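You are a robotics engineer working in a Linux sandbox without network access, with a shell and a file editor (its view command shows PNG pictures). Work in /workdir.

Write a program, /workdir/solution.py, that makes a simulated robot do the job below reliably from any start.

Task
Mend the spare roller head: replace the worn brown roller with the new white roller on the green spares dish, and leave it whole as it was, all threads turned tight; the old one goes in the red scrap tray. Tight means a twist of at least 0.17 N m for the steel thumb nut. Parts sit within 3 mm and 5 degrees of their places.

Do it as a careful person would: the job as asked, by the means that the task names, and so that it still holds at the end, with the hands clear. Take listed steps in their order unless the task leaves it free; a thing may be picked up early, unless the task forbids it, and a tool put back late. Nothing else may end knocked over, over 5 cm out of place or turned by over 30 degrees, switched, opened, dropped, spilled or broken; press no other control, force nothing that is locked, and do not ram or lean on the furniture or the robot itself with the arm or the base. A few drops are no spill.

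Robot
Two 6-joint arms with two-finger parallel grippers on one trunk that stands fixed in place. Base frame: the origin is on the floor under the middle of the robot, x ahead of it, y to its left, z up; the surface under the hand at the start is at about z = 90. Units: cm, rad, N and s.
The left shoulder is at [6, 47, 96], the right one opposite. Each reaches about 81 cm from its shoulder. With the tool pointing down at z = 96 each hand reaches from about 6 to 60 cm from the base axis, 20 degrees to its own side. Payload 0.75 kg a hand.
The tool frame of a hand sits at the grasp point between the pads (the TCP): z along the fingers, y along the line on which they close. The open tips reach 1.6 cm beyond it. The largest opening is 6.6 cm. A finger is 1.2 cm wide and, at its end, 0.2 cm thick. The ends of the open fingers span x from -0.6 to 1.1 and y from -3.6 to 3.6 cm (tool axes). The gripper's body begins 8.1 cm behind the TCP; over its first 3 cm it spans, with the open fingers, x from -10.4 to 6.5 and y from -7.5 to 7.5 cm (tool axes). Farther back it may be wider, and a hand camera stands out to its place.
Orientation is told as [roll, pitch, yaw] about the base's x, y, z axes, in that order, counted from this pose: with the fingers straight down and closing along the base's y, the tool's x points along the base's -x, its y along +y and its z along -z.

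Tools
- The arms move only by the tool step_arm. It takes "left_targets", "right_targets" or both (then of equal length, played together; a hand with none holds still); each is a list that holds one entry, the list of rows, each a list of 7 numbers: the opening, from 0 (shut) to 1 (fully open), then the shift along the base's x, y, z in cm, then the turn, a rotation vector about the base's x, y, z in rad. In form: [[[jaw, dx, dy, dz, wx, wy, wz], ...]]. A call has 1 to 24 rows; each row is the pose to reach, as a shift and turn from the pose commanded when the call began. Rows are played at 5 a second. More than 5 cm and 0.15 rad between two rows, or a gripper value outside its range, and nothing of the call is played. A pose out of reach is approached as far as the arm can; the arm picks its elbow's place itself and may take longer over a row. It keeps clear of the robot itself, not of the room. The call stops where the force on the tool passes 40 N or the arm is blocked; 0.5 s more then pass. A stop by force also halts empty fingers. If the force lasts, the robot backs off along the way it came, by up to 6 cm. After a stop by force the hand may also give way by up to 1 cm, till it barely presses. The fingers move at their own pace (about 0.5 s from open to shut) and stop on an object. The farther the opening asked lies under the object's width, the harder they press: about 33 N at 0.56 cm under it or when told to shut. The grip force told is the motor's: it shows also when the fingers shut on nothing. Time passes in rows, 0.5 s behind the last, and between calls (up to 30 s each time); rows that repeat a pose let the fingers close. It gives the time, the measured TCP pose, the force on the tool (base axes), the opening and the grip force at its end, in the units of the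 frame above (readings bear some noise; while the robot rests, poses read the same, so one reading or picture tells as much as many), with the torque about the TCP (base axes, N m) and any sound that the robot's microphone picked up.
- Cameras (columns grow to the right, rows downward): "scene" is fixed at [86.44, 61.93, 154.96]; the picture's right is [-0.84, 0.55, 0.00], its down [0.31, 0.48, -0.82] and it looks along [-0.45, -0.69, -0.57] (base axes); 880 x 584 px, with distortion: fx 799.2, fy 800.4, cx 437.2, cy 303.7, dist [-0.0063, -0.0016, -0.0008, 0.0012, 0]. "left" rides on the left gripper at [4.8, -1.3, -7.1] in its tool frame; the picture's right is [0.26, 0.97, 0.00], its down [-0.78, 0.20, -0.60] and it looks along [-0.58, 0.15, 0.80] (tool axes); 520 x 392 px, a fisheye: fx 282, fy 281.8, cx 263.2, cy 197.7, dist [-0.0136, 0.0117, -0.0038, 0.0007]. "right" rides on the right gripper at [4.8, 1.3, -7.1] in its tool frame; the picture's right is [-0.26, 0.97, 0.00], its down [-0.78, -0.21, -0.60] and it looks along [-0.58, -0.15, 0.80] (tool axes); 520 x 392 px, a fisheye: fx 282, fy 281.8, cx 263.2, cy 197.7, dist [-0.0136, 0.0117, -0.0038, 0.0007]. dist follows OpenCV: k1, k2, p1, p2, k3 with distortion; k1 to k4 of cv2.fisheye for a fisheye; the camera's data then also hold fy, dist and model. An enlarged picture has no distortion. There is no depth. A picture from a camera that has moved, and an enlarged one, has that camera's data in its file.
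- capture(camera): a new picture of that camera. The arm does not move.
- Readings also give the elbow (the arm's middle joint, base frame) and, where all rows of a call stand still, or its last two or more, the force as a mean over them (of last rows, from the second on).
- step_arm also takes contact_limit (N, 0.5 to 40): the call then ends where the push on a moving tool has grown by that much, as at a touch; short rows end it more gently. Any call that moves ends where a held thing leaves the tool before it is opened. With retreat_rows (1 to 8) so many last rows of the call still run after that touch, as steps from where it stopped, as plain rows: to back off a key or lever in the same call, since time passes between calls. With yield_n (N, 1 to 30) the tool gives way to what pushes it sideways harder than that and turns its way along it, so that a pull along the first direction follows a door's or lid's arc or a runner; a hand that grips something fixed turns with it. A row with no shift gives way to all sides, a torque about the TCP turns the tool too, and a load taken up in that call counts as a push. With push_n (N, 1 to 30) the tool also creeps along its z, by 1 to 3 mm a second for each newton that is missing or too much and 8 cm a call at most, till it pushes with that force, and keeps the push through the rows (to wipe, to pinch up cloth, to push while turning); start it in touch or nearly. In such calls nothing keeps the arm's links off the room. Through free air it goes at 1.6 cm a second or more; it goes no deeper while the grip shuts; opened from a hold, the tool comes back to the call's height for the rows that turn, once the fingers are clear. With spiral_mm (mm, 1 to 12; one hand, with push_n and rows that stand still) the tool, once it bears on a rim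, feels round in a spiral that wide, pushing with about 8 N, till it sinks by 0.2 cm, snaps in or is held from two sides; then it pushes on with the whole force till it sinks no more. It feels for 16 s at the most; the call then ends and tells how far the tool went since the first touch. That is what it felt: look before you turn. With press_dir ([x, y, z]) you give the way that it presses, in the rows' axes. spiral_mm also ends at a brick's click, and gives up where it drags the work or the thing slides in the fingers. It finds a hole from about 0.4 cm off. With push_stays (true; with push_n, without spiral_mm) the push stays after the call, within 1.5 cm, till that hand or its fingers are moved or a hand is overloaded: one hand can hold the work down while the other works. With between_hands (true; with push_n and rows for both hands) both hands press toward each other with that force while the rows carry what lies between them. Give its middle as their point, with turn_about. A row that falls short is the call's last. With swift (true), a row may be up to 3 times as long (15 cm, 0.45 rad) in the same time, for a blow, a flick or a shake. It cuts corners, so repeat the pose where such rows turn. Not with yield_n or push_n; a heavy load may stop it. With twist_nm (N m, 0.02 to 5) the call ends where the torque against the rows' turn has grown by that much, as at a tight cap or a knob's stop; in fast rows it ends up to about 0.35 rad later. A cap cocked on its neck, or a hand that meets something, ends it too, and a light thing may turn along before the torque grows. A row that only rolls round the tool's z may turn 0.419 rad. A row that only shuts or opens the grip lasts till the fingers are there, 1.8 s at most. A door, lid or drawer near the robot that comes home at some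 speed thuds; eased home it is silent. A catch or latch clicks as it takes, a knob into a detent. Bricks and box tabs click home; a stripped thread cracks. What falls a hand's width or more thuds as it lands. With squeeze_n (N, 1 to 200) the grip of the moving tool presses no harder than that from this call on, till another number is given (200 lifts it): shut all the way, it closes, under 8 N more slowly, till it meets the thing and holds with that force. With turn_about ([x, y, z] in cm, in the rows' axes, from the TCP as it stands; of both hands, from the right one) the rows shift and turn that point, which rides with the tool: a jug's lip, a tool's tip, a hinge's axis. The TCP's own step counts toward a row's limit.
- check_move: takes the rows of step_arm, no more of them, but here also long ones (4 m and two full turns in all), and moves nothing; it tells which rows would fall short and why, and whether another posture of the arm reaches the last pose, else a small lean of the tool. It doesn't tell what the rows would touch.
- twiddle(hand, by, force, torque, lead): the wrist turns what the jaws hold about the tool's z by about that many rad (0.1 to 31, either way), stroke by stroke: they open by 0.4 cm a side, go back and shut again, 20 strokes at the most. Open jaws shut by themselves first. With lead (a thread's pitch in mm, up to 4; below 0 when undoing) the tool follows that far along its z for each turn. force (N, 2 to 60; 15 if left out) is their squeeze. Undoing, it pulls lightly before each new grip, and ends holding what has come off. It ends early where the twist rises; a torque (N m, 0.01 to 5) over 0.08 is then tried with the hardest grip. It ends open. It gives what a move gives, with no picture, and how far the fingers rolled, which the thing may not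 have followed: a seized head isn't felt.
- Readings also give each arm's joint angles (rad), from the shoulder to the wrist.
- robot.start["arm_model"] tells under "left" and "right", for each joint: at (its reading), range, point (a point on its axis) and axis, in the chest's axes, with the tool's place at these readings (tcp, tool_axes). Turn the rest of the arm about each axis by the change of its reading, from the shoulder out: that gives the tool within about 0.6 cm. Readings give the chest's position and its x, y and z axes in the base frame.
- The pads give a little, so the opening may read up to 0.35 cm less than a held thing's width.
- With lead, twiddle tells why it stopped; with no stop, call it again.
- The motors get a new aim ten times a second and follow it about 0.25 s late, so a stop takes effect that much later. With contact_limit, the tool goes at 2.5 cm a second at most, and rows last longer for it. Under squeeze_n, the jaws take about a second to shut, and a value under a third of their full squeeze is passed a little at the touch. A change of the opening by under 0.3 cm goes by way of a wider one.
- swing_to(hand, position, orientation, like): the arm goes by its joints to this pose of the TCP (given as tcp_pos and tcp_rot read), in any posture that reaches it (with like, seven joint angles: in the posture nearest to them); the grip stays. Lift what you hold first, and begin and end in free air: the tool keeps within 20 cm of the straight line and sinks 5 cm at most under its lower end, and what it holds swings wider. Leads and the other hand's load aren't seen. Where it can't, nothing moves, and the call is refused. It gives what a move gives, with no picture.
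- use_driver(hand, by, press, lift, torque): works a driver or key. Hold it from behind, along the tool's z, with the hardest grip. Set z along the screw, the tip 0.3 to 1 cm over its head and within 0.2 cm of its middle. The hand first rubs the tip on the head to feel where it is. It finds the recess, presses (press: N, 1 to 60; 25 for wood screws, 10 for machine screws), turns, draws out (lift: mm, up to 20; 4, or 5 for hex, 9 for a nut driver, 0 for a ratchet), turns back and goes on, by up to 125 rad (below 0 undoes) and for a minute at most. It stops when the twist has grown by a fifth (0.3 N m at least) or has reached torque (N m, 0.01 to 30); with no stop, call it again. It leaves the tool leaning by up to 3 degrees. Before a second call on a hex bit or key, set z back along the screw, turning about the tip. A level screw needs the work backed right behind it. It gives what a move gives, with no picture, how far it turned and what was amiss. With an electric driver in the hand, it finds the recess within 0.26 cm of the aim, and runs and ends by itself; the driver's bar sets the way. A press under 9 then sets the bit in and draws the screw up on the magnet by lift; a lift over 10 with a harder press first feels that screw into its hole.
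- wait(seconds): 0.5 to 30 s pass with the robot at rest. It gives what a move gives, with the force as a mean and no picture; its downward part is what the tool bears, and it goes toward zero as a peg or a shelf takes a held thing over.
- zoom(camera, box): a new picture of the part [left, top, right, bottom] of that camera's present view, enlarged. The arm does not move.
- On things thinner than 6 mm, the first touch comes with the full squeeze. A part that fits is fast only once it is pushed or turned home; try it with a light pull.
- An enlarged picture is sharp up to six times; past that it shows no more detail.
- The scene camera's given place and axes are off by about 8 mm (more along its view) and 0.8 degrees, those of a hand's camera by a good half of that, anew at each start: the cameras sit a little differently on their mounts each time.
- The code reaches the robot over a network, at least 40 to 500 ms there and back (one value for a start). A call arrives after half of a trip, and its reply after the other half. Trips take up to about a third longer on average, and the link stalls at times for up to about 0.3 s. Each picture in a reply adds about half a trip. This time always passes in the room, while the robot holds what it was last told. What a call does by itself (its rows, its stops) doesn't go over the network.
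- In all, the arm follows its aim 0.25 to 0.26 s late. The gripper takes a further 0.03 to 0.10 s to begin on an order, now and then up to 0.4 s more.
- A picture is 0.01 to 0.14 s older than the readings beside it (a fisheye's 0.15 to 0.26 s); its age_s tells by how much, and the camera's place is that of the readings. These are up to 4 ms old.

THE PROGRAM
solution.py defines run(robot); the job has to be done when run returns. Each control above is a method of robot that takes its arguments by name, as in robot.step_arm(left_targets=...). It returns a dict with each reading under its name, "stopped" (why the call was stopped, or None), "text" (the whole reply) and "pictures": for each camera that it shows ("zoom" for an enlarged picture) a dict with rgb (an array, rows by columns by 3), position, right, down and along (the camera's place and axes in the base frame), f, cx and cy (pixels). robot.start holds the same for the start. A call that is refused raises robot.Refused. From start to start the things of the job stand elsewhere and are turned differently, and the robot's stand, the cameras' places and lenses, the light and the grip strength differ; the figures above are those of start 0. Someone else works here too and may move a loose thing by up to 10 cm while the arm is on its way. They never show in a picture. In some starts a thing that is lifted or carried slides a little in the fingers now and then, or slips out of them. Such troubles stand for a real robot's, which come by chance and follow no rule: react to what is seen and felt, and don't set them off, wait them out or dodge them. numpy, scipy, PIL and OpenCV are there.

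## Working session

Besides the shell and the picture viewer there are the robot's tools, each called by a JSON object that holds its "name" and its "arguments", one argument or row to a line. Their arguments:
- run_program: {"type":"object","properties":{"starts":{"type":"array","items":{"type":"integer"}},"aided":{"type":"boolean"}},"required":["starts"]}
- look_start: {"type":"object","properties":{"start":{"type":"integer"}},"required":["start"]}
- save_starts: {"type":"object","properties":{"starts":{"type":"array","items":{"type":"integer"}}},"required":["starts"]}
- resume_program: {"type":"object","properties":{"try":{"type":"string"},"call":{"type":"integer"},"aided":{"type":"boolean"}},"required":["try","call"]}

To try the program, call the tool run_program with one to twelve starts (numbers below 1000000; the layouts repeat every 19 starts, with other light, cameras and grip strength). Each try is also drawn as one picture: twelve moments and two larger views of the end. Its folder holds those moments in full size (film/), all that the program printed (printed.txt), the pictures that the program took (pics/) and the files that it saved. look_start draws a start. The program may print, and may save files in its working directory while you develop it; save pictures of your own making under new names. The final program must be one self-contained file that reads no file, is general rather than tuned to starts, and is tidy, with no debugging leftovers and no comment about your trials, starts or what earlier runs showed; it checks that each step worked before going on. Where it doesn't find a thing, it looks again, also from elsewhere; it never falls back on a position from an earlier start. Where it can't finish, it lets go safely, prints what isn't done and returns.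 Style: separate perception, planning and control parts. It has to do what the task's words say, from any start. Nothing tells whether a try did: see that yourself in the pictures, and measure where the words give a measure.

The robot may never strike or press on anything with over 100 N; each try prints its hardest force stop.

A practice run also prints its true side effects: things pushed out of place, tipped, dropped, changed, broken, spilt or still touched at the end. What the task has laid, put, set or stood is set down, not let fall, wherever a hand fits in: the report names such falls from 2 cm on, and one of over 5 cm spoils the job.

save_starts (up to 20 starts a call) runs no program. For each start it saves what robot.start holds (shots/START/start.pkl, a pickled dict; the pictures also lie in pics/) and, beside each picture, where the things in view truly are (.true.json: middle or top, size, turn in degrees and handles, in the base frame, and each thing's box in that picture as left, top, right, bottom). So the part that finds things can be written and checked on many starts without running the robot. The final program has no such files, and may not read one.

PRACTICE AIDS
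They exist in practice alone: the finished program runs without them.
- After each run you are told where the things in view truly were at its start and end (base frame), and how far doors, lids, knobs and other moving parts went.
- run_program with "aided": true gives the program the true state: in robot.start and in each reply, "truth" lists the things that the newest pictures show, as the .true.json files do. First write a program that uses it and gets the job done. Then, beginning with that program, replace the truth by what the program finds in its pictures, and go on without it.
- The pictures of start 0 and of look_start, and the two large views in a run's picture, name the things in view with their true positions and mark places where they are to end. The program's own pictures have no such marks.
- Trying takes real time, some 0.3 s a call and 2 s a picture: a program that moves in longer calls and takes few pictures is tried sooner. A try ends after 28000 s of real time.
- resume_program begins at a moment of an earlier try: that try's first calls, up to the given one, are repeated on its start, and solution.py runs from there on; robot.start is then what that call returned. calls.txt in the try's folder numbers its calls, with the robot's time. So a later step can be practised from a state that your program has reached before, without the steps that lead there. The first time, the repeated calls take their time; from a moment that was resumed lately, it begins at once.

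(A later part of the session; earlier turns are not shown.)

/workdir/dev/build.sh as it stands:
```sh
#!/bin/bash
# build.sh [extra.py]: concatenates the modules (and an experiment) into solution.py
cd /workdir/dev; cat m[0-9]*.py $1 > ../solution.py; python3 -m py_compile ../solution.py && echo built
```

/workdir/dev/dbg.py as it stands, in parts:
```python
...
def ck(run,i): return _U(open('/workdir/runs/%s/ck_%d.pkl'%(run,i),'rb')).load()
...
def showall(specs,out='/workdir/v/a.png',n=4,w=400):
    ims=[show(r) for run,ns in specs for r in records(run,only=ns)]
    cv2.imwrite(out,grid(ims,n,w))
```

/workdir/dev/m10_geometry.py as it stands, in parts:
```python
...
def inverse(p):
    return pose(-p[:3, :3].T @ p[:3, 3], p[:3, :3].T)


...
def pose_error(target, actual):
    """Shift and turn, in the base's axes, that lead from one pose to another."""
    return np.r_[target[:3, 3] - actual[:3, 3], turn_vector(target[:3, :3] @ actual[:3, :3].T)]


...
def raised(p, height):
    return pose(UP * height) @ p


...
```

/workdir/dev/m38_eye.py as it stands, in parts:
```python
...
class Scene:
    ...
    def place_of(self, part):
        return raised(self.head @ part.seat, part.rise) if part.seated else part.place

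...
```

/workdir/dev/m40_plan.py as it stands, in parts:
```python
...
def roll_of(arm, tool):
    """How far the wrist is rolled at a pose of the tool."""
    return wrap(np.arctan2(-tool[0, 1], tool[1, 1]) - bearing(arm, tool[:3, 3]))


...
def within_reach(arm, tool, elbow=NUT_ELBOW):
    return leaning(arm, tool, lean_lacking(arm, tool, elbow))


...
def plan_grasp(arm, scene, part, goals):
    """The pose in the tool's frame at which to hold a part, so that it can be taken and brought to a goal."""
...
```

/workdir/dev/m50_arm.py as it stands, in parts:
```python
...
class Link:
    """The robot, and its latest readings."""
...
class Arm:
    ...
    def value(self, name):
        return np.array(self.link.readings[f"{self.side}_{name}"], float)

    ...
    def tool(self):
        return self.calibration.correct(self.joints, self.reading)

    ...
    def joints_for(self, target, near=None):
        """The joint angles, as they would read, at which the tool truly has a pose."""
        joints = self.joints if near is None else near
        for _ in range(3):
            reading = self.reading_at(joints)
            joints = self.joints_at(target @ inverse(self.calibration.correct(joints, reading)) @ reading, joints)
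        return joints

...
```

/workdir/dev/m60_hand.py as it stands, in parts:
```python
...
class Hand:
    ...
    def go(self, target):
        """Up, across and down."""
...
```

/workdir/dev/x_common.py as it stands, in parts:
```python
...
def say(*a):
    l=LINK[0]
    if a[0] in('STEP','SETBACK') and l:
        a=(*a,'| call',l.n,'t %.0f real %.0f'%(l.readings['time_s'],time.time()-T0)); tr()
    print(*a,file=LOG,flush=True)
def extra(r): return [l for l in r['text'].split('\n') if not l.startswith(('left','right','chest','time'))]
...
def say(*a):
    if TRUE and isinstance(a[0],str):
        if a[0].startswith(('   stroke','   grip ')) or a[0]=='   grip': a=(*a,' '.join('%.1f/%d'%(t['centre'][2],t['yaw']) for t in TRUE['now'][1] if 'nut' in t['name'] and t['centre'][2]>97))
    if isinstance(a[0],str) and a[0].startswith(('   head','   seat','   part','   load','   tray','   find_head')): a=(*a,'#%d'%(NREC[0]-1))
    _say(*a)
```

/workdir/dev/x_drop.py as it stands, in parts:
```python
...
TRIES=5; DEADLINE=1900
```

```bash
cd /workdir; for s in 2 8 11 14 10 18; do echo "=== $s"; grep -E "STEP|SETBACK|DROPPED|twist|STOP.*force|GAVE" runs/027_start$s/log.txt | cut -c1-140; done
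```

```text
=== 2
STEP 0 find the head, the new roller and the scrap tray | call 0 t 0 real 0
STEP 1 take the thumb nut off | call 27 t 53 real 88
   DROPPED thumb nut [38.1   27.754 96.063] 0.0
SETBACK the left arm was dropped by harness | call 71 t 162 real 265
STEP 2 take the thumb nut off | call 77 t 173 real 282
STEP 3 take the cover off | call 128 t 289 real 428
   DROPPED cover [ 37.172  39.738 101.42 ] 0.0
SETBACK the left arm was dropped by harness | call 140 t 311 real 450
STEP 4 take the rotor plate off | call 146 t 330 real 483
STEP 5 put the worn roller in the scrap tray | call 161 t 351 real 507
   DROPPED worn roller [26.627 -3.174 91.271] 1.37
STEP 6 put the new roller on | call 205 t 416 real 576
   DROPPED new roller [ 32.308  10.735 100.35 ] 0.01
SETBACK the left arm was dropped by harness | call 218 t 438 real 594
STEP 7 put the rotor plate on | call 262 t 510 real 699
STEP 8 put the cover on | call 286 t 544 real 739
STEP 9 screw the thumb nut on tight | call 308 t 582 real 789
   twist 0.300
STEP 10 screw the thumb nut on tight | call 367 t 720 real 931
   twist 0.420
STEP 11 check that the worn roller is in the scrap tray | call 420 t 844 real 1115
STEP end | call 425 t 850 real 1125
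=== 8
STEP 0 find the head, the new roller and the scrap tray | call 0 t 0 real 0
STEP 1 take the thumb nut off | call 27 t 56 real 106
STEP 2 take the thumb nut off | call 76 t 173 real 293
   DROPPED thumb nut [ 49.736  23.642 100.601] 0.0
SETBACK the left arm was dropped by harness | call 128 t 295 real 439
SETBACK the thumb nut is not where it was | call 144 t 341 real 505
SETBACK the hand cannot get at the thumb nut | call 152 t 363 real 536
   STOP 210 stopped in row 6 (right hand): the force on the tool passed its limit at 54 N (the readings are from after the stop); the comman
SETBACK the right arm was stopped in row 6 (right hand): the force on the tool passed its limit at 54 N (the readings are from after the sto
   STOP 256 stopped in row 7 (right hand): the force on the tool passed its limit at 45 N (the readings are from after the stop); the comman
SETBACK the right arm was stopped in row 7 (right hand): the force on the tool passed its limit at 45 N (the readings are from after the sto
GAVE UP the right arm was stopped in row 7 (right hand): the force on the tool passed its limit at 45 N (the readings are from after the sto
STEP end | call 256 t 642 real 1001
=== 11
STEP 0 find the head, the new roller and the scrap tray | call 0 t 0 real 0
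STEP 1 take the thumb nut off | call 27 t 58 real 90
   DROPPED thumb nut [47.178 29.951 90.338] 2.34
STEP 2 take the thumb nut off | call 75 t 178 real 279
SETBACK the left arm was stopped in row 9 (left hand): the held thing left the tool; the commanded pose is now the measured one | call 120 t
STEP 3 take the cover off | call 143 t 341 real 478
SETBACK the left arm does not get to its aim | call 147 t 352 real 487
SETBACK the cover does not lie still | call 157 t 377 real 511
SETBACK the left arm does not get to its aim | call 161 t 389 real 520
SETBACK the left arm does not get to its aim | call 164 t 394 real 525
SETBACK the left arm does not get to its aim | call 168 t 405 real 533
GAVE UP the left arm does not get to its aim
STEP end | call 168 t 405 real 533
=== 14
STEP 0 find the head, the new roller and the scrap tray | call 0 t 0 real 0
STEP 1 take the thumb nut off | call 27 t 46 real 96
   DROPPED thumb nut [45.294 28.321 90.23 ] 2.34
STEP 2 take the thumb nut off | call 73 t 150 real 261
   DROPPED thumb nut [51.698 23.281 89.971] 2.38
STEP 3 take the cover off | call 121 t 257 real 412
   DROPPED cover [ 46.437  30.313 101.053] 0.03
SETBACK the left arm was dropped by harness | call 131 t 273 real 428
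SETBACK the cover is not where it was | call 139 t 304 real 483
   STOP 200 stopped in row 16 (right hand): the force on the tool passed its limit at 50 N (the readings are from after the stop); the comma
SETBACK the right arm was stopped in row 16 (right hand): the force on the tool passed its limit at 50 N (the readings are from after the st
   STOP 248 stopped in row 8 (right hand): the force on the tool passed its limit at 50 N (the readings are from after the stop); the comman
SETBACK the right arm was stopped in row 8 (right hand): the force on the tool passed its limit at 50 N (the readings are from after the sto
   STOP 317 stopped in row 8 (right hand): the force on the tool passed its limit at 40 N (the readings are from after the stop); the comman
SETBACK the right arm was stopped in row 8 (right hand): the force on the tool passed its limit at 40 N (the readings are from after the sto
GAVE UP the right arm was stopped in row 8 (right hand): the force on the tool passed its limit at 40 N (the readings are from after the sto
STEP end | call 317 t 1637 real 2766
=== 10
STEP 0 find the head, the new roller and the scrap tray | call 0 t 0 real 0
STEP 1 take the thumb nut off | call 27 t 48 real 97
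STEP 2 take the thumb nut off | call 71 t 149 real 263
STEP 3 take the cover off | call 120 t 258 real 415
STEP 4 take the rotor plate off | call 138 t 281 real 438
STEP 5 put the worn roller in the scrap tray | call 158 t 305 real 463
STEP 6 put the new roller on | call 192 t 348 real 516
   DROPPED new roller [ 47.932   1.025 100.43 ] 0.0
SETBACK the left arm was dropped by harness | call 206 t 368 real 534
STEP 7 put the rotor plate on | call 252 t 436 real 621
   DROPPED rotor plate [32.188  3.714 96.784] 1.43
STEP 8 put the cover on | call 289 t 488 real 698
STEP 9 screw the thumb nut on tight | call 313 t 520 real 738
   DROPPED thumb nut [ 31.719  -1.835 100.815] 0.0
SETBACK the left arm was dropped by harness | call 322 t 535 real 754
SETBACK step_arm was refused: row 4 steps farther than a row can; nothing moved | call 389 t 675 real 1011
   twist 0.323
STEP 10 screw the thumb nut on tight | call 434 t 778 real 1179
   DROPPED thumb nut [33.839 18.488 90.921] 2.36
   twist 0.420
STEP 11 check that the worn roller is in the scrap tray | call 491 t 900 real 1395
STEP end | call 496 t 906 real 1403
=== 18
STEP 0 find the head, the new roller and the scrap tray | call 0 t 0 real 0
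STEP 1 take the thumb nut off | call 30 t 72 real 130
STEP 2 take the thumb nut off | call 76 t 198 real 326
STEP 3 take the cover off | call 127 t 333 real 488
   DROPPED cover [ 43.224  19.547 101.444] 0.02
SETBACK the left arm was dropped by harness | call 141 t 359 real 512
STEP 4 take the rotor plate off | call 162 t 399 real 555
STEP 5 put the worn roller in the scrap tray | call 178 t 427 real 586
STEP 6 put the new roller on | call 198 t 466 real 629
   DROPPED new roller [41.001 19.873 95.791] 0.01
SETBACK the left arm was dropped by harness | call 211 t 491 real 653
STEP 7 put the rotor plate on | call 215 t 495 real 659
STEP 8 put the cover on | call 235 t 530 real 701
   DROPPED cover [ 42.875  19.782 101.407] 0.0
SETBACK the left arm was dropped by harness | call 243 t 552 real 720
   STOP 319 stopped in row 15 (right hand): the force on the tool passed its limit at 50 N (the readings are from after the stop); the comma
SETBACK the right arm was stopped in row 15 (right hand): the force on the tool passed its limit at 50 N (the readings are from after the st
   STOP 363 stopped in row 9 (right hand): the force on the tool passed its limit at 40 N (the readings are from after the stop); the comman
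SETBACK the right arm was stopped in row 9 (right hand): the force on the tool passed its limit at 40 N (the readings are from after the sto
   STOP 406 stopped in row 9 (right hand): the force on the tool passed its limit at 40 N (the readings are from after the stop); the comman
SETBACK the right arm was stopped in row 9 (right hand): the force on the tool passed its limit at 40 N (the readings are from after the sto
```

```bash
cd /workdir; grep -n "STEP 2" -A300 runs/027_start8/log.txt | grep -v -E "      s |stroke|grip " | cut -c1-210 | sed -n 1,75p; sed -n '200,212p' runs/027_start8/calls.txt | cut -c1-200; ls runs/027_start8 runs/027_start8/film | head -40
```

```text
62:STEP 2 take the thumb nut off | call 76 t 173 real 293
63-   head sup 0.45 963 [ 0.243 -0.037  0.084] [0.005 0.19  0.023] True #11
64-   seat thumb nut sup 0.56 196 [ 0.018 -0.004 -0.011 -0.001  0.005  0.   ] [154.  162.5 170. ] #12
110-   lifted [ 0.026 -0.012  1.127] of 1.20 [-5.7  4.8 -4.1] 2.37
111-   load thumb nut sup 0.59 155 [-0.023  0.038  0.044  0.023  0.022  0.   ] 2.37 #13
112-   spot cost 1.21 [50.  23.2 90. ]
113-   SOUND 127 ['heard: thud, thud, thud']
114-   DROPPED thumb nut [ 49.736  23.642 100.601] 0.0
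115-   truth#128 roller(56.2,19.2,91.1)/-111/0 roller(44.0,8.2,94.7)/-90/0 roller(44.1,11.8,94.7)/-90/0 plate(43.0,10.0,96.8)/-90/0 cover(43.0,10.0,97.0)/-90/0 nut(43.3,24.4,90.8)/-48/0 nut(-29.6,59.4,1.3)/-30/
116-SETBACK the left arm was dropped by harness | call 128 t 295 real 439
117-      fit same 0.64 313
118-      fit resting 0.66 314 tilt 1.57
119-   part thumb nut sup 0.64 313 tilt 1.57 [73.414 24.019 91.588] [-1.384 -0.713  0.29  -0.039 -1.87   0.011] [118. 121. 124.] #15
120-      fit same 0.64 315
121-      fit resting 0.68 300 tilt 1.57
122-   part thumb nut sup 0.68 300 tilt 1.57 [73.863 24.812 91.982] [-0.612 -1.588  0.695  2.524  0.161 -1.864] [113.  116.  120.5] #17
123-      fit same 0.21 241
124-      fit resting 0.51 251 tilt 1.58
125-      fit leaning 0.59 262 tilt 1.58 z 92.14
126-   part thumb nut sup 0.59 262 tilt 1.58 [72.623 24.685 93.371] [-1.139  1.457  1.392  2.93  -0.188  0.91 ] [142. 145. 148.] #18
127-   grasp thumb nut left cost 9.02 roll -1.43 lean 0.79 crowd 0.00 strain 1.01
128-      fit same 0.32 226
129-      fit resting 0.60 223 tilt 1.58
130-      fit leaning 0.60 225 tilt 1.58 z 92.11
131-   part thumb nut sup 0.60 223 tilt 1.58 [72.896 24.99  93.416] [ 0.521  0.212  0.046 -0.003 -0.014 -0.332] [139.5 141.  144. ] #19
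132-   grasp thumb nut left cost 8.28 roll 1.37 lean 0.77 crowd 0.00 strain 1.78
133-      fit same 0.27 197
134-      fit resting 0.52 248 tilt 1.56
135-      fit leaning 0.53 248 tilt 1.55 z 92.41
136-   part thumb nut sup 0.52 248 tilt 1.56 [74.654 26.025 93.639] [ 1.883 -0.263  0.21  -2.232 -0.201 -1.143] [134. 136. 138.] #20
137-   grasp thumb nut left cost 6.23 roll -0.57 lean 0.78 crowd 0.00 strain 1.98
138-      fit same 0.21 194
139-      fit resting 0.44 241 tilt 1.55
140-      fit leaning 0.38 241 tilt 1.49 z 91.97
141-   part thumb nut sup 0.44 241 tilt 1.55 [73.05  26.526 93.492] [-1.532  1.64  -0.154  0.882 -0.047  1.487] [87.  89.  86.5] #21
142-   truth#144 roller(56.2,19.2,91.1)/-111/0 roller(44.0,8.2,94.7)/-90/0 roller(44.1,11.8,94.7)/-90/0 plate(43.0,10.0,96.8)/-90/0 cover(43.0,10.0,97.0)/-90/0 nut(43.3,24.4,90.8)/-48/0 nut(-139.4,122.6,1.3)/15
143-SETBACK the thumb nut is not where it was | call 144 t 341 real 505
144-      fit same 0.25 243
145-      fit resting 0.49 252 tilt 1.57
146-      fit leaning 0.54 274 tilt 1.54 z 91.29
147-   part thumb nut sup 0.49 252 tilt 1.57 [77.552 24.695 91.604] [ 0.039 -1.839  0.32   2.289 -0.848 -1.776] [44.5 46.  49. ] #23
148-      fit same 0.21 219
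149-      fit resting 0.21 271 tilt 1.57
150-      fit leaning 0.68 280 tilt 0.68 z 90.36
151-   part thumb nut sup 0.68 280 tilt 0.68 [72.498 13.43  91.443] [-1.479 -0.301  0.919  0.17   0.659  0.122] [104. 174. 127.] #25
152-      fit same 0.64 252
153-      fit resting 0.22 207 tilt 1.57
154-   part thumb nut sup 0.64 252 tilt 0.67 [73.824 13.782 91.037] [ 1.334  0.357 -0.411  0.007 -0.013 -0.001] [ 91. 154. 111.] #26
155-   grasp thumb nut left cost 14.78 roll 0.05 lean 0.74 crowd 0.18 strain 7.40
156-   truth#152 roller(56.2,19.2,91.1)/-111/0 roller(44.0,8.2,94.7)/-90/0 roller(44.1,11.8,94.7)/-90/0 plate(43.0,10.0,96.8)/-90/0 cover(43.0,10.0,97.0)/-90/0 nut(43.3,24.4,90.8)/-48/0 nut(-139.4,122.6,1.3)/15
157-SETBACK the hand cannot get at the thumb nut | call 152 t 363 real 536
158-      fit same 0.69 276
159-      fit resting 0.69 276 tilt 1.56
160-   part thumb nut sup 0.69 276 tilt 1.56 [75.528 25.607 91.142] [ 0.387  0.079 -0.111  0.469 -1.821 -0.041] [154.5 158.  164. ] #28
161-      fit same 0.38 242
162-      fit resting 0.50 259 tilt 1.57
163-      fit leaning 0.53 256 tilt 1.56 z 89.11
164-   part thumb nut sup 0.50 259 tilt 1.57 [75.44  25.191 90.774] [-0.449 -0.415 -0.366 -0.002  0.002 -0.455] [30. 31. 32.] #29
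165-      fit same 0.17 219
166-      fit resting 0.18 218 tilt 0.00
167-      fit leaning 0.70 277 tilt 0.68 z 90.12
168-   part thumb nut sup 0.70 277 tilt 0.68 [72.679 13.443 91.207] [-1.225 -0.319  0.699  0.165  0.656  0.111] [101. 170. 124.] #31
169-      fit same 0.28 157
170-      fit resting 0.29 157 tilt 1.57
171-      fit leaning 0.48 160 tilt 1.47 z 89.96
172-   part thumb nut sup 0.48 160 tilt 1.47 [ 46.038 -13.115  91.211] [-0.641 -0.061 -0.109 -1.862 -1.15   0.114] [135.  50.  46.] #33
173-      fit same 0.24 221
174-      fit resting 0.34 200 tilt 1.57
175-      fit leaning 0.49 287 tilt 2.48 z 89.48
176-   part thumb nut sup 0.49 287 tilt 2.48 [68.228  3.537 90.863] [ 0.308 -0.518  1.456 -2.653 -0.327  0.773] [149. 156. 167.] #34
177-      fit same 0.44 263
178-      fit resting 0.43 261 tilt 1.60
179-      fit leaning 0.47 277 tilt 1.62 z 90.09
180-   part thumb nut sup 0.44 263 tilt 1.60 [34.125 35.747 90.989] [ 0.169 -0.423 -0.065  3.034 -0.085  0.05 ] [154.5 152.5 132. ] #36
181-      fit same 0.48 254
200 483.9 s zoom
201 485.7 s zoom
202 487.8 s zoom
203 489.4 s zoom
204 492.7 s step_arm
205 493.0 s capture
206 498.8 s zoom
207 500.5 s zoom
208 502.4 s zoom
209 504.2 s zoom
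210 507.7 s step_arm
211 509.3 s swing_to
212 512.5 s step_arm
runs/027_start8:
calls.txt
ck_0.pkl
ck_1.pkl
ck_2.pkl
film
film.png
fits.pkl
log.txt
pics
printed.txt
solution.py

runs/027_start8/film:
00_0s.png
01_40s.png
02_65s.png
03_89s.png
04_117s.png
05_156s.png
06_213s.png
07_269s.png
08_341s.png
09_428s.png
10_541s.png
11_646s.png
```

View /workdir/runs/027_start8/film.png

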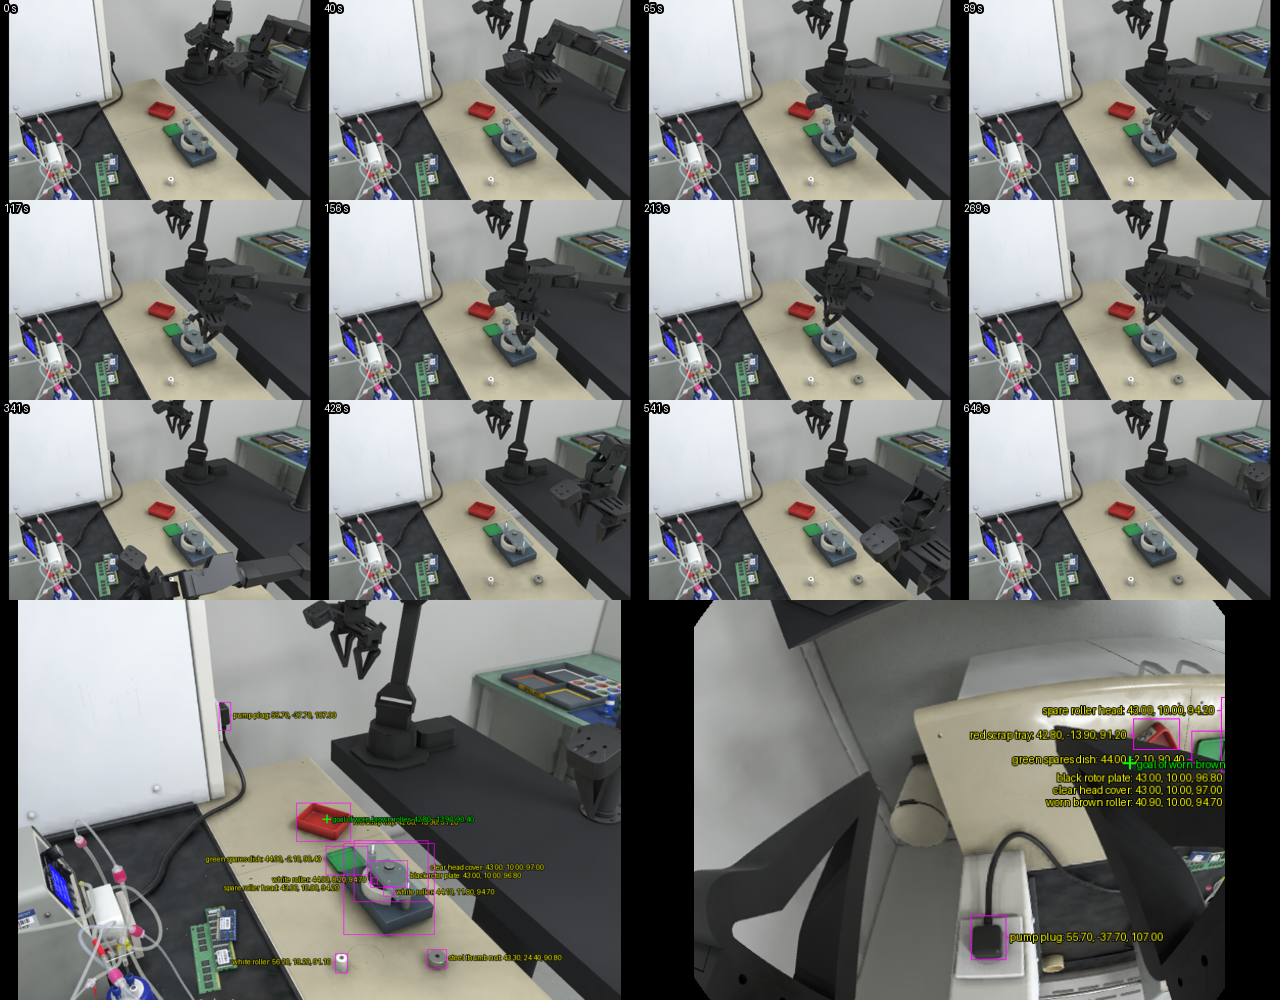

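```bash
cd /workdir; grep -n "STEP 2" -A300 runs/027_start11/log.txt | grep -v -E "stroke|grip " | cut -c1-200 | tail -82 | grep -v truth; echo; grep -n "refused" -B14 runs/027_start10/log.txt | cut -c1-200 | grep -v truth
```

```text
88-      s [ 0.02  -0.038  0.15 ] [0.955 1.011 0.016] j2 0.79 [-26.097 -12.295] [9.03 6.61]
91-      s [ 0.229  0.212 -0.317] [ 1.019 -0.414  0.158] j2 0.72 [-26.097 -12.295] [9.03 6.61]
92-      s [ 0.105  0.096 -0.307] [ 0.713 -0.049  0.404] j2 0.72 [-26.097 -12.295] [9.03 6.61]
93-      s [ 0.065 -0.031 -0.28 ] [ 0.411 -0.071  0.1  ] j2 0.72 [-26.097 -12.295] [9.03 6.61]
94-      s [ 0.012  0.007 -0.305] [0.466 0.097 0.207] j2 0.72 [-26.097 -12.295] [9.03 6.61]
97-      s [ 0.125 -0.011 -0.112] [ 0.534 -0.165  0.078] j2 0.72 [-26.097 -12.295] [9.03 6.61]
100-      s [-0.097 -0.052 -0.117] [ 1.852  2.335 -0.019] j2 0.74 [-26.097 -12.295] [9.03 6.61]
101-      s [ 0.025 -0.076 -0.41 ] [0.196 0.211 0.026] j2 0.60 [-20.406 -12.489] [9.37  6.623]
102-      s [-0.034  0.03  -0.101] [0.359 0.23  0.133] j2 0.61 [-20.406 -12.489] [9.37  6.623]
103-   lifted [-0.077  0.012  1.181] of 1.20 [-4.9  5.1 -2.7] 2.38
104-   load thumb nut sup 0.58 157 [-0.083  0.    -0.023 -0.019 -0.018  0.001] 2.38 #13
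105-   spot cost 1.25 [53.2 30.  90. ]
106-   STOP 120 stopped in row 9 (left hand): the held thing left the tool; the commanded pose is now the measured one
108-SETBACK the left arm was stopped in row 9 (left hand): the held thing left the tool; the commanded pose is now the measured one | call 120 t 296 real 422
109-      fit same 0.26 218
110-      fit resting 0.62 162 tilt 1.58
111-   part thumb nut sup 0.62 162 tilt 1.58 [62.286 25.863 90.938] [ 0.109 -0.655 -0.642 -0.17   1.7   -1.259] [143. 135. 111.] #15
112-      fit same 0.31 242
113-      fit resting 0.32 275 tilt 1.57
114-      fit leaning 0.53 267 tilt 0.71 z 90.41
115-   part thumb nut sup 0.53 267 tilt 0.71 [74.355 18.836 91.5  ] [-1.77   0.954 -0.279  0.703 -0.636 -1.265] [184.5 179.  108.5] #16
116-      fit same 0.65 190
117-      fit resting 0.64 189 tilt 1.58
118-   part thumb nut sup 0.65 190 tilt 1.59 [62.354 25.52  91.182] [ 0.064 -0.347  0.248 -0.01   0.001 -0.007] [142.  133.  114.5] #17
119-   grasp thumb nut left cost 4.29 roll -0.36 lean 0.70 crowd 0.00 strain 0.76
120-      fit same 0.51 127
121-      fit resting 0.50 126 tilt 1.56
122-      fit leaning 0.53 127 tilt 1.54 z 90.06
123-   part thumb nut sup 0.51 127 tilt 1.59 [62.254 25.46  91.245] [-0.104 -0.063  0.069 -0.005 -0.005 -0.007] [124.  115.5  94.5] #18
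124-      s [-0.02   0.01  -0.403] [-0.369 -0.046 -0.283] j2 1.35 [-15.504 -13.809] [9.714 6.373]
125-      s [0.009 0.136 0.003] [-0.207 -0.173  0.095] j2 1.38 [-17.481  -8.863] [9.713 6.427]
126-   gripped thumb nut 2.35 33.2
127-   lifted [-0.053  0.078  0.719] of 1.00 [ 3.1 -0.8 -2.5] 2.35
128-   load thumb nut sup 0.52 154 [-0.076 -0.011  0.03   0.016 -0.011  0.   ] 2.35 #19
129-   spot cost 0.56 [54.  30.8 90. ]
130-   release cost 2.73 roll 1.51 tilt 0.00
131-   load thumb nut sup 0.62 155 [-0.025  0.015  0.005  0.01   0.015 -0.   ] 2.35 #20
132-   went 0.06
133-   down [ 0.096  0.008  0.275 -0.005 -0.003  0.003]
134-      fit same 0.63 191
135-      fit resting 0.63 192 tilt 0.01
136-   part thumb nut sup 0.63 191 tilt 0.01 [54.123 30.842 90.981] [ 0.029  0.029 -0.095 -0.006 -0.002  0.   ] [126. 122. 116.] #21
138-STEP 3 take the cover off | call 143 t 341 real 478
139-   grasp cover left cost 0.29 roll -0.90 lean 0.16 crowd 0.00 strain 0.29
140-   head sup 0.53 1177 [-0.59  -0.384 -0.431] [-0.045  3.883 -0.389] True #22
141-      s [ -3.842 -12.27   -3.82 ] [  -7.73   -60.17  -107.238] j2 0.26 [ 40. -30.] [10.447  6.312]
142-      s [ -2.396 -10.465   6.675] [ -29.823  -62.045 -119.466] j2 0.48 [ 40. -30.] [10.547  6.312]
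144-SETBACK the left arm does not get to its aim | call 147 t 352 real 487
145-   grasp cover left cost 0.25 roll -0.90 lean 0.12 crowd 0.00 strain 0.25
146-   head sup 0.52 1134 [-0.866  0.171 -0.699] [-0.267  3.397 -0.247] False #23
147-   grasp cover left cost 0.17 roll -0.89 lean 0.04 crowd 0.00 strain 0.17
148-   head sup 0.72 387 [ 1.632 -0.036  1.234] [-1.34  -2.245  0.233] False #24
149-   grasp cover left cost 0.34 roll -0.90 lean 0.20 crowd 0.00 strain 0.34
150-   head sup 0.50 1406 [-2.555 -0.427 -0.422] [-0.843  2.875 -0.981] False #25
151-   grasp cover left cost 0.21 roll -0.88 lean 0.08 crowd 0.00 strain 0.21
152-   head sup 0.65 504 [3.002 0.552 1.112] [-0.451 -4.068  0.764] False #26
154-SETBACK the cover does not lie still | call 157 t 377 real 511
155-   grasp cover left cost 0.38 roll -0.91 lean 0.24 crowd 0.00 strain 0.38
156-   head sup 0.50 1324 [-0.197  0.095 -0.253] [ 0.841 -0.912  0.053] False #27
157-      s [ -3.819 -13.358  -8.328] [  -0.255  -76.674 -124.178] j2 0.64 [ 40. -30.] [10.547  6.282]
158-      s [ -3.703 -13.194  -8.164] [  -0.373  -76.22  -124.103] j2 0.65 [-34.594  30.   ] [10.593  6.296]
160-SETBACK the left arm does not get to its aim | call 161 t 389 real 520
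161-   grasp cover left cost 0.38 roll -0.91 lean 0.24 crowd 0.00 strain 0.38
162-   head sup 0.60 537 [-0.26   0.28  -0.391] [ 0.746 -1.422  0.181] False #28
163-      s [ -2.296 -12.689  -0.324] [ -21.017  -77.504 -141.718] j2 0.84 [ 40. -30.] [10.593  6.296]
164-      s [ -1.594 -13.15    1.664] [ -23.681  -75.612 -143.093] j2 0.90 [ 40. -30.] [10.593  6.296]
166-SETBACK the left arm does not get to its aim | call 164 t 394 real 525
167-   grasp cover left cost 0.34 roll -0.91 lean 0.20 crowd 0.00 strain 0.34
168-   head sup 0.80 241 [-0.019 -0.021 -0.083] [ 0.114 -1.53   0.196] False #29
169-      s [ -1.329 -12.282   2.988] [ -25.216  -66.835 -133.711] j2 0.79 [ 40. -30.] [10.593  6.296]
170-      s [ -1.238 -12.289   3.544] [ -25.527  -66.916 -134.04 ] j2 0.81 [ 40. -30.] [10.593  6.296]
172-SETBACK the left arm does not get to its aim | call 168 t 405 real 533
173-GAVE UP the left arm does not get to its aim
175-STEP end | call 168 t 405 real 533

451-   gripped thumb nut 2.33 33.2
452-   lifted [0.06  0.043 1.114] of 1.00 [-5.1  5.2 -3.1] 2.33
453-   load thumb nut sup 0.70 157 [-0.186 -0.041 -0.03   0.009 -0.01  -0.   ] 2.33 #102
454-   release cost 0.79 roll -0.03 tilt 0.00
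455-   head sup 0.51 622 [-0.059 -0.023  0.022] [ 0.029 -0.264  0.312] False #103
456-   load thumb nut sup 0.70 157 [ 0.007  0.005 -0.003 -0.    -0.004  0.   ] 2.33 #104
457-      s [ 0.227 -0.158 -0.552] [-0.661 -0.36   0.173] j2 1.21 [-20.651 -12.022] [10.609  8.631]
458-      s [ 0.05  -0.033 -0.108] [-0.86  -0.149  0.189] j2 1.21 [-20.595 -12.022] [10.609  8.631]
459-   hover [ 0.052  0.03   0.408 -0.004 -0.015 -0.003]
460-   felt  [ 0.059 -0.091 -0.309 -0.009 -0.031 -0.003]
461-   on stud 0.70
462-   grip [0.036 0.089 0.039] 2.35 [-0.19  0.03  0.01] 98.8/-47
463-   stroke -2.77 [0.075 0.013 0.061] 2.48 [ 0.  -1.1  0.3] [-0.05  0.    0.05] None 98.8/155
465:SETBACK step_arm was refused: row 4 steps farther than a row can; nothing moved | call 389 t 675 real 1011
```

```bash
cd /workdir; grep "DROPPED cover" -A42 runs/027_start14/log.txt | cut -c1-170 | grep -v truth; echo; grep "DROPPED cover" -A200 runs/027_start18/log.txt | awk '/STEP 8/{f=1} f' | cut -c1-170 | grep -v truth | sed -n 10,50p
```

```text
   DROPPED cover [ 46.437  30.313 101.053] 0.03
SETBACK the left arm was dropped by harness | call 131 t 273 real 428
      fit same 0.43 986
      fit resting 0.42 987 tilt 0.01
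      fit leaning 0.71 1020 tilt 0.25 z 90.01
   part cover sup 0.71 1020 tilt 0.25 [44.444 27.366 92.15 ] [-0.089  0.025  0.794 -0.125 -0.214  0.021] [100. 107. 102.] #18
      fit same 0.77 1044
   part cover sup 0.77 1044 tilt 0.25 [44.499 27.383 92.213] [ 0.057  0.016  0.064 -0.002 -0.005 -0.004] [118. 128. 121.] #19
   grasp cover left cost 0.46 roll -0.27 lean 0.25 crowd 0.00 strain 0.29
      fit same 0.11 803
      fit resting 0.10 931 tilt 0.00
      fit leaning 0.42 930 tilt 0.52 z 90.77
   part cover sup 0.42 930 tilt 0.52 [45.597 27.819 92.512] [ 1.133  0.671  0.343  0.505 -0.11   0.184] [ 99. 107. 100.] #20
SETBACK the cover is not where it was | call 139 t 304 real 483
      fit same 0.51 721
      fit resting 0.50 723 tilt 0.01
      fit leaning 0.52 682 tilt 0.12 z 89.11
   part cover sup 0.51 721 tilt 0.01 [46.775  3.631 90.402] [-0.381  0.057 -0.051 -0.008 -0.002 -0.035] [ 43. 112.  62.] #22
      fit same 0.51 573
      fit resting 0.50 572 tilt 0.02
      fit leaning 0.60 553 tilt 0.03 z 90.77
   part cover sup 0.60 553 tilt 0.03 [50.643  1.002 91.406] [-0.192  1.276  1.12   0.031 -0.041 -3.119] [ 42. 108.  59.] #23
      fit same 0.43 943
      fit resting 0.35 956 tilt 0.02
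      fit leaning 0.66 750 tilt 0.74 z 87.53
   part cover sup 0.43 943 tilt 0.01 [71.971 38.325 90.512] [ 1.017 -0.737  0.12  -0.004  0.009  3.091] [20. 26. 17.] #24
      fit same 0.35 1044
      fit resting 0.33 1044 tilt 0.01
      fit leaning 0.37 1044 tilt 0.05 z 90.10
   part cover sup 0.35 1044 tilt 0.02 [50.561  0.431 91.027] [-0.085 -0.565 -0.38  -0.016 -0.011 -0.009] [114. 110.  90.] #25
      fit same 0.45 774
      fit resting 0.46 771 tilt 0.01
      fit leaning 0.47 773 tilt 0.03 z 89.31
   part cover sup 0.45 774 tilt 0.01 [46.527  4.206 90.813] [ 0.03   0.151 -0.364 -0.002  0.003 -0.013] [ 42. 106.  60.] #27
      fit same 0.34 1017
      fit resting 0.34 991 tilt 0.01
      fit leaning 0.36 994 tilt 0.06 z 89.11
   part cover sup 0.34 1017 tilt 0.02 [43.245 -0.129 90.432] [-0.317  0.283 -0.174 -0.025 -0.036 -3.102] [92. 99. 73.] #28
      fit same 0.34 1044
      fit resting 0.33 1044 tilt 0.01
      fit leaning 0.35 1044 tilt 0.10 z 89.22

   load cover sup 0.77 751 [ 0.002 -0.051 -0.054  0.003  0.004  0.   ] 5.27 #48
   release cost 0.16 roll -0.99 tilt 0.00
   DROPPED cover [ 42.875  19.782 101.407] 0.0
SETBACK the left arm was dropped by harness | call 243 t 552 real 720
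   head sup 0.66 847 [ 0.09   0.028 -0.004] [ 0.124  0.004 -0.105] False #49
   seat cover sup 0.14 827 [-0.024 -0.02  -0.097  0.     0.    -0.001] [ 89.  92. 100.] #50
      fit same 0.46 1044
      fit resting 0.44 1044 tilt 0.02
      fit leaning 0.51 1044 tilt 0.10 z 87.88
   part cover sup 0.46 1044 tilt 0.03 [34.135  9.159 89.03 ] [ 0.039 -0.884 -0.807 -0.004  0.023 -0.014] [150. 144. 125.] #53
      fit same 0.65 355
      fit resting 0.60 340 tilt 0.02
   part cover sup 0.65 355 tilt 0.02 [42.916  5.72  91.368] [ 0.492  0.438  0.563  0.01   0.022 -0.039] [ 48.  123.   70.5] #54
      fit same 0.40 658
      fit resting 0.40 656 tilt 0.01
      fit leaning 0.63 632 tilt 0.73 z 85.50
   part cover sup 0.40 658 tilt 0.01 [38.081  5.965 90.747] [ 0.143  0.193 -0.068  0.003 -0.005  0.002] [121.5 130.   99.5] #55
      fit same 0.39 1044
      fit resting 0.37 1044 tilt 0.00
      fit leaning 0.50 1044 tilt 0.73 z 85.60
   part cover sup 0.39 1044 tilt 0.03 [65.372 15.224 90.517] [-0.144 -0.138 -0.176 -0.067  0.01   3.14 ] [51. 52. 57.] #56
      fit same 0.29 816
      fit resting 0.39 572 tilt 0.02
      fit leaning 0.43 634 tilt 0.17 z 90.93
   part cover sup 0.39 572 tilt 0.02 [39.867 22.155 92.404] [ 0.207 -0.775 -3.491  0.369  0.702 -3.035] [72. 68. 60.] #57
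      fit same 0.53 577
      fit resting 0.66 447 tilt 0.03
   part cover sup 0.66 447 tilt 0.03 [39.801 18.912 91.132] [ 0.304  0.734 -3.409 -0.272  0.706  3.034] [74. 70. 61.] #58
      fit same 0.26 1044
      fit resting 0.26 1044 tilt 0.01
      fit leaning 0.34 1044 tilt 0.67 z 85.10
   part cover sup 0.26 1044 tilt 0.01 [42.559  4.663 91.413] [-0.352 -1.059  0.045  0.003  0.008  0.004] [157. 149. 131.] #59
   head sup 0.65 918 [-0.062 -0.088  0.037] [-0.078  0.435  0.094] False #60
   seat cover sup 0.29 919 [-0.028  0.046 -0.204 -0.001 -0.    -0.001] [101.  105.5 116. ] #61
      fit same 0.18 896
      fit resting 0.15 881 tilt 0.00
      fit leaning 0.36 871 tilt 0.63 z 87.65
   part cover sup 0.18 896 tilt 0.01 [52.045 -0.49  90.334] [-0.441 -0.226 -0.039  0.    -0.001 -0.001] [157. 150. 133.] #64
      fit same 0.23 883
      fit resting 0.16 883 tilt 0.00
      fit leaning 0.37 917 tilt 0.30 z 88.08
```

```bash
cd /workdir/dev; cat > /tmp/a.py <<'E'
exec(open('dbg.py').read())
for i in (2,3):
    job=ck('027_start11',i); a=job.arms[0]
    print(a.value('joint angles'), a.tool[:3,3], a.tool[:3,2], pose_error(a.aim,a.reading))
print(a.kinematics.limits, a.kinematics.axes, a.kinematics.points)
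showall([('027_start14',[17,18,19,20]),('027_start18',[49,50,51,52,60,61,62,63])],n=4,w=440)
E
python3 /tmp/a.py; sed -n '141,170p' ../runs/027_start11/calls.txt | tr '\n' ';'
```

```text
[ 0.401  0.382  0.     1.415 -0.007  1.396  0.058] [47.558 29.874 94.865] [ 0.002 -0.017 -1.   ] [ 0.404 -0.151  1.927 -0.017 -0.04   0.004]
[0.044 0.798 0.    0.97  0.787 1.761 1.204] [54.4   31.877 93.86 ] [-0.272 -0.712 -0.647] [ 0.342 -0.094  2.287 -0.009 -0.051  0.002]
[[-3.054  3.054]
 [-1.815  1.222]
 [ 0.035  3.107]
 [-3.054  3.054]
 [-1.833  2.199]
 [-3.054  3.054]] [[ 0.     0.    -1.   ]
 [ 0.755  0.655  0.   ]
 [ 0.755  0.655  0.   ]
 [-0.621  0.716 -0.318]
 [ 0.755  0.655 -0.   ]
 [ 0.013 -0.015  1.   ]] [[  6.    47.01  91.17]
 [  6.    47.01  95.98]
 [ 10.39  41.96 125.82]
 [ 22.82  27.64 132.19]
 [ 29.03  20.48 135.37]
 [ 28.89  20.63 124.9 ]]
141 339.2 s step_arm;142 341.1 s step_arm;143 341.5 s zoom;144 345.0 s step_arm;145 346.1 s step_arm;146 346.4 s capture;147 351.7 s step_arm;148 357.4 s step_arm;149 360.3 s step_arm;150 360.7 s capture;151 362.5 s step_arm;152 362.9 s capture;153 369.7 s step_arm;154 372.8 s step_arm;155 373.2 s capture;156 376.8 s step_arm;157 377.2 s capture;158 382.5 s step_arm;159 387.3 s step_arm;160 387.6 s capture;161 389.2 s step_arm;162 391.4 s step_arm;163 391.9 s capture;164 394.3 s step_arm;165 398.3 s step_arm;166 403.1 s step_arm;167 403.4 s capture;168 405.3 s step_arm;169 409.4 s step_arm;170 412.3 s swing_to;
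```

View /workdir/v/a.png

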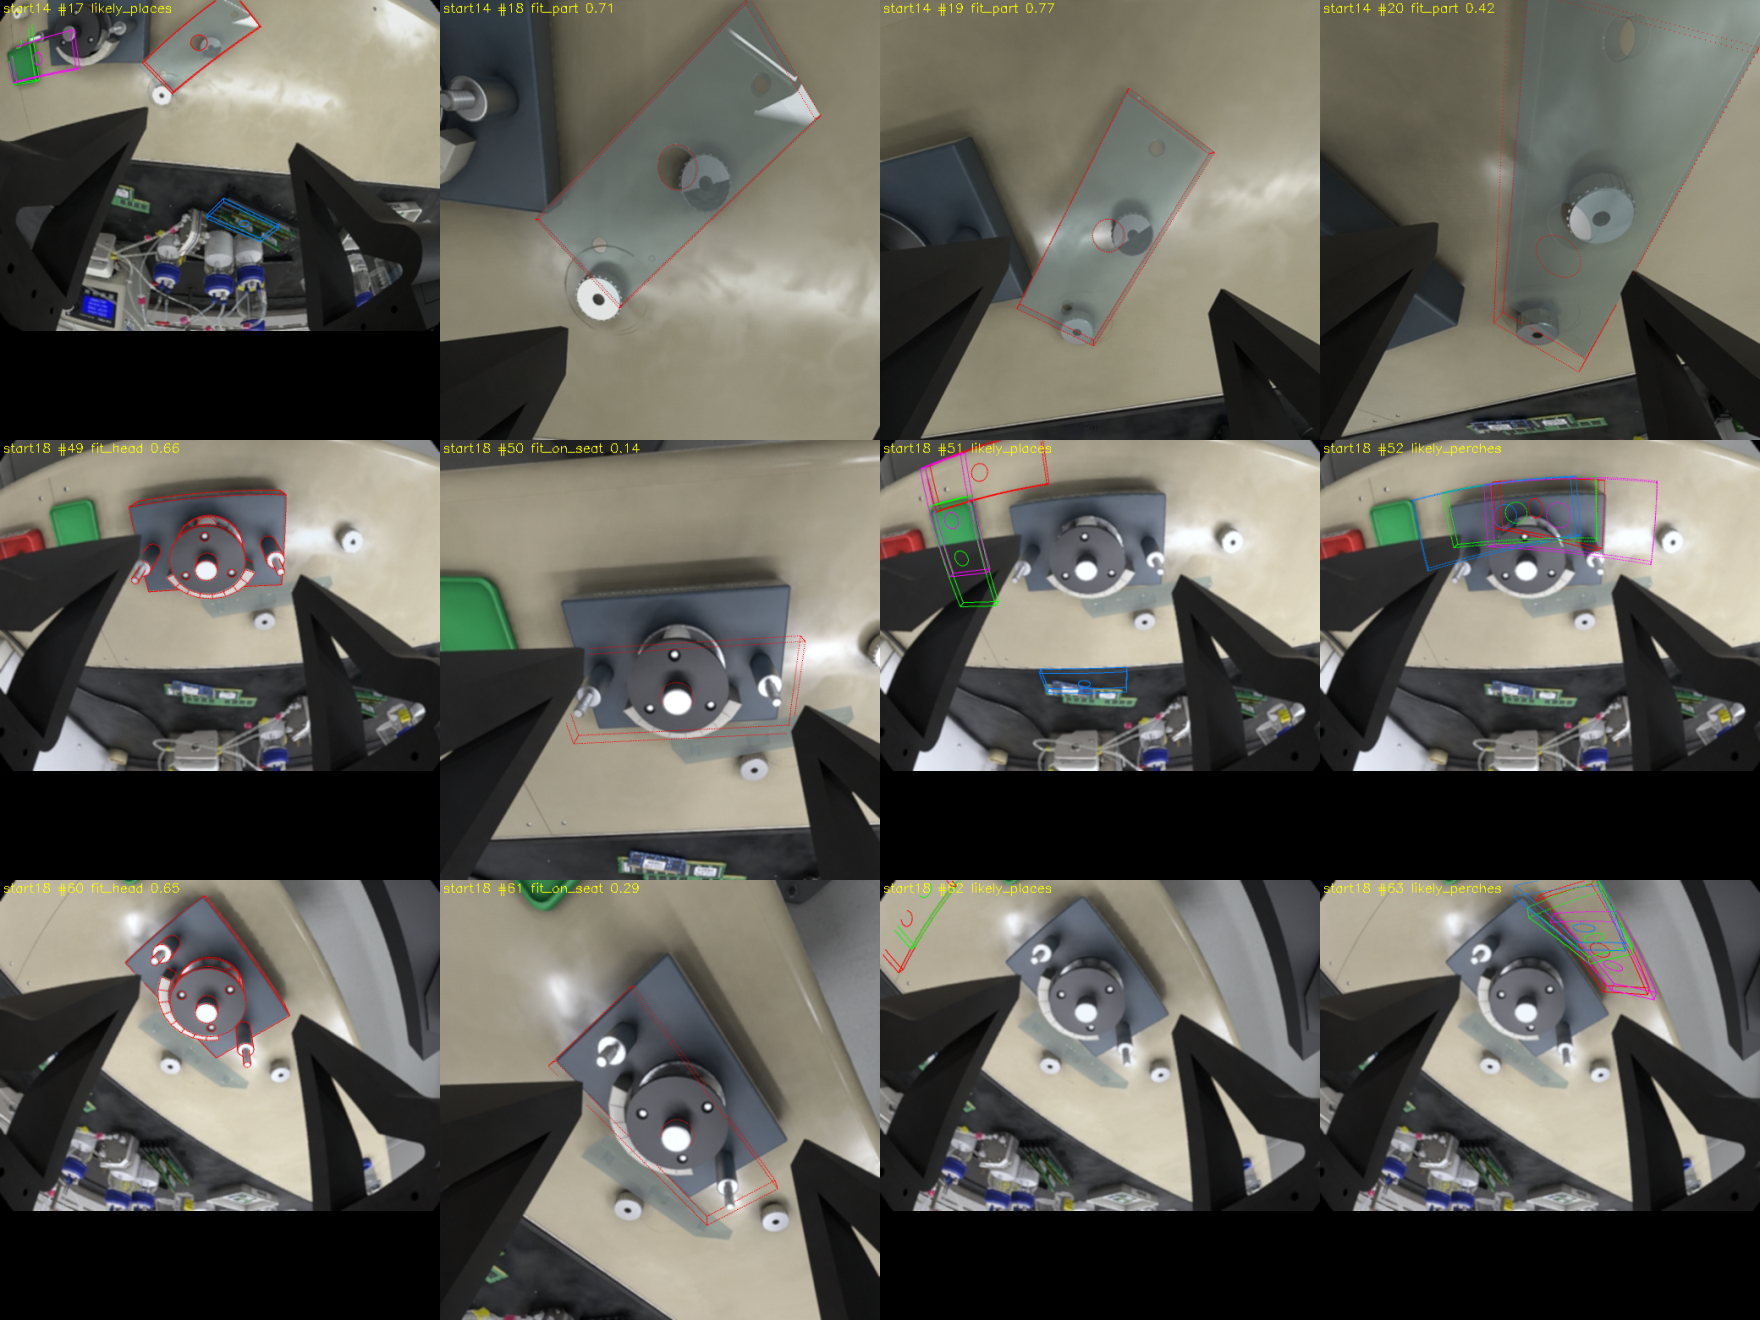

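```bash
cd /workdir/dev; cat > /tmp/a.py <<'E'
exec(open('dbg.py').read())
job=ck('027_start11',3); a=job.arms[0]; h=job.hands[0]; sc=job.scene
part=sc.cover
hold=plan_grasp(a,sc,part,())
t=within_reach(a,raised(sc.place_of(part)@inverse(hold),1.7))
print('target',t[:3,3],t[:3,2],roll_of(a,t),a.joints)
def call(name,**k):
    print(name); print(np.array(k['left_targets'][0])); return {'stopped':None}
a.link.call=call
ot=a.travel
def tr(*ts,**k):
    g=a.joints
    for x in ts: g=a.joints_for(x,g); print(x[:3,3],x[:3,2],g)
    ot(*ts,**k)
a.travel=tr
h.go(t)
E
python3 /tmp/a.py; cd ..; grep -H "held thing left" runs/*/log.txt | grep STOP | cut -c1-60
```

```text
target [48.452 15.522 99.99 ] [ 0.006 -0.159 -0.987] -0.8962870406195234 [0.044 0.798 0.97  0.787 1.761 1.204]
[ 54.4    31.877 103.2  ] [-0.272 -0.712 -0.647] [0.044 0.77  0.709 0.836 1.956 1.423]
[ 48.452  15.522 103.2  ] [ 0.006 -0.159 -0.987] [ 0.603  0.632  0.727  0.107  1.748 -0.921]
[48.452 15.522 99.99 ] [ 0.006 -0.159 -0.987] [ 0.604  0.606  0.881  0.106  1.621 -0.938]
step_arm
[[  0.553  -0.089   0.074   2.667   0.006   0.007   0.   ]
 [  0.553  -0.178   0.148   5.335   0.011   0.014   0.001]
 [  0.553  -0.267   0.222   8.002   0.017   0.021   0.001]
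 [  0.553  -0.267   0.222   8.002   0.017   0.021   0.001]
 [  0.553  -0.551  -0.492   8.041   0.004  -0.039  -0.109]
 [  0.553  -0.834  -1.207   8.081  -0.01   -0.099  -0.218]
 [  0.553  -1.117  -1.922   8.121  -0.023  -0.158  -0.328]
 [  0.553  -1.401  -2.637   8.16   -0.036  -0.218  -0.438]
 [  0.553  -1.684  -3.352   8.2    -0.049  -0.278  -0.547]
 [  0.553  -1.968  -4.067   8.24   -0.062  -0.337  -0.657]
 [  0.553  -2.251  -4.782   8.279  -0.075  -0.397  -0.766]
 [  0.553  -2.535  -5.497   8.319  -0.089  -0.457  -0.876]
 [  0.553  -2.818  -6.211   8.358  -0.102  -0.517  -0.985]
 [  0.553  -3.101  -6.926   8.398  -0.116  -0.577  -1.095]
 [  0.553  -3.385  -7.641   8.438  -0.129  -0.637  -1.204]
 [  0.553  -3.668  -8.356   8.477  -0.142  -0.697  -1.314]
 [  0.553  -3.952  -9.071   8.517  -0.156  -0.757  -1.423]
 [  0.553  -4.235  -9.786   8.556  -0.17   -0.817  -1.532]
 [  0.553  -4.519 -10.501   8.596  -0.183  -0.877  -1.641]
 [  0.553  -4.802 -11.216   8.636  -0.197  -0.937  -1.751]
 [  0.553  -5.086 -11.93    8.675  -0.211  -0.997  -1.86 ]
 [  0.553  -5.369 -12.645   8.715  -0.225  -1.058  -1.969]
 [  0.553  -5.652 -13.36    8.755  -0.238  -1.118  -2.078]
 [  0.553  -5.936 -14.075   8.794  -0.252  -1.179  -2.187]]
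step_arm
[[ 0.553 -0.283 -0.715  0.04  -0.014 -0.059 -0.11 ]
 [ 0.553 -0.567 -1.43   0.079 -0.028 -0.117 -0.22 ]
 [ 0.553 -0.567 -1.43   0.079 -0.028 -0.117 -0.22 ]
 [ 0.553 -0.418 -1.467 -3.154 -0.029 -0.116 -0.221]
 [ 0.553 -0.418 -1.467 -3.154 -0.029 -0.116 -0.221]]
runs/025_start12/log.txt:   STOP 72 stopped in row 1 (left h
runs/025_start7/log.txt:   STOP 276 stopped in row 15 (left 
runs/026_start0/log.txt:   STOP 132 stopped in row 13 (left 
runs/026_start18/log.txt:   STOP 134 stopped in row 7 (left 
runs/026_start3/log.txt:   STOP 72 stopped in row 1 (left ha
runs/026_start3/log.txt:   STOP 136 stopped in row 4 (left h
runs/026_start7/log.txt:   STOP 353 stopped in row 9 (left h
runs/026_start7/log.txt:   STOP 424 stopped in row 1 (left h
runs/026_start7/log.txt:   STOP 446 stopped in row 4 (left h
runs/027_start11/log.txt:   STOP 120 stopped in row 9 (left 
```

```bash
cd /workdir/dev; cat > x_t.py <<'E'
RESUME='027_start11/ck_3.pkl'; LAST=4; TRIES=1
_c2=Link.call
def _txt(self,name,**a):
    r=_c2(self,name,**a)
    if name=='step_arm': say('TEXT',len(a['left_targets'][0]),r['stopped'],extra(r),r['left_joint angles'],r['time_s'])
    return r
Link.call=_txt
E
./build.sh "x_common.py x_t.py"
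```

```text
built
```

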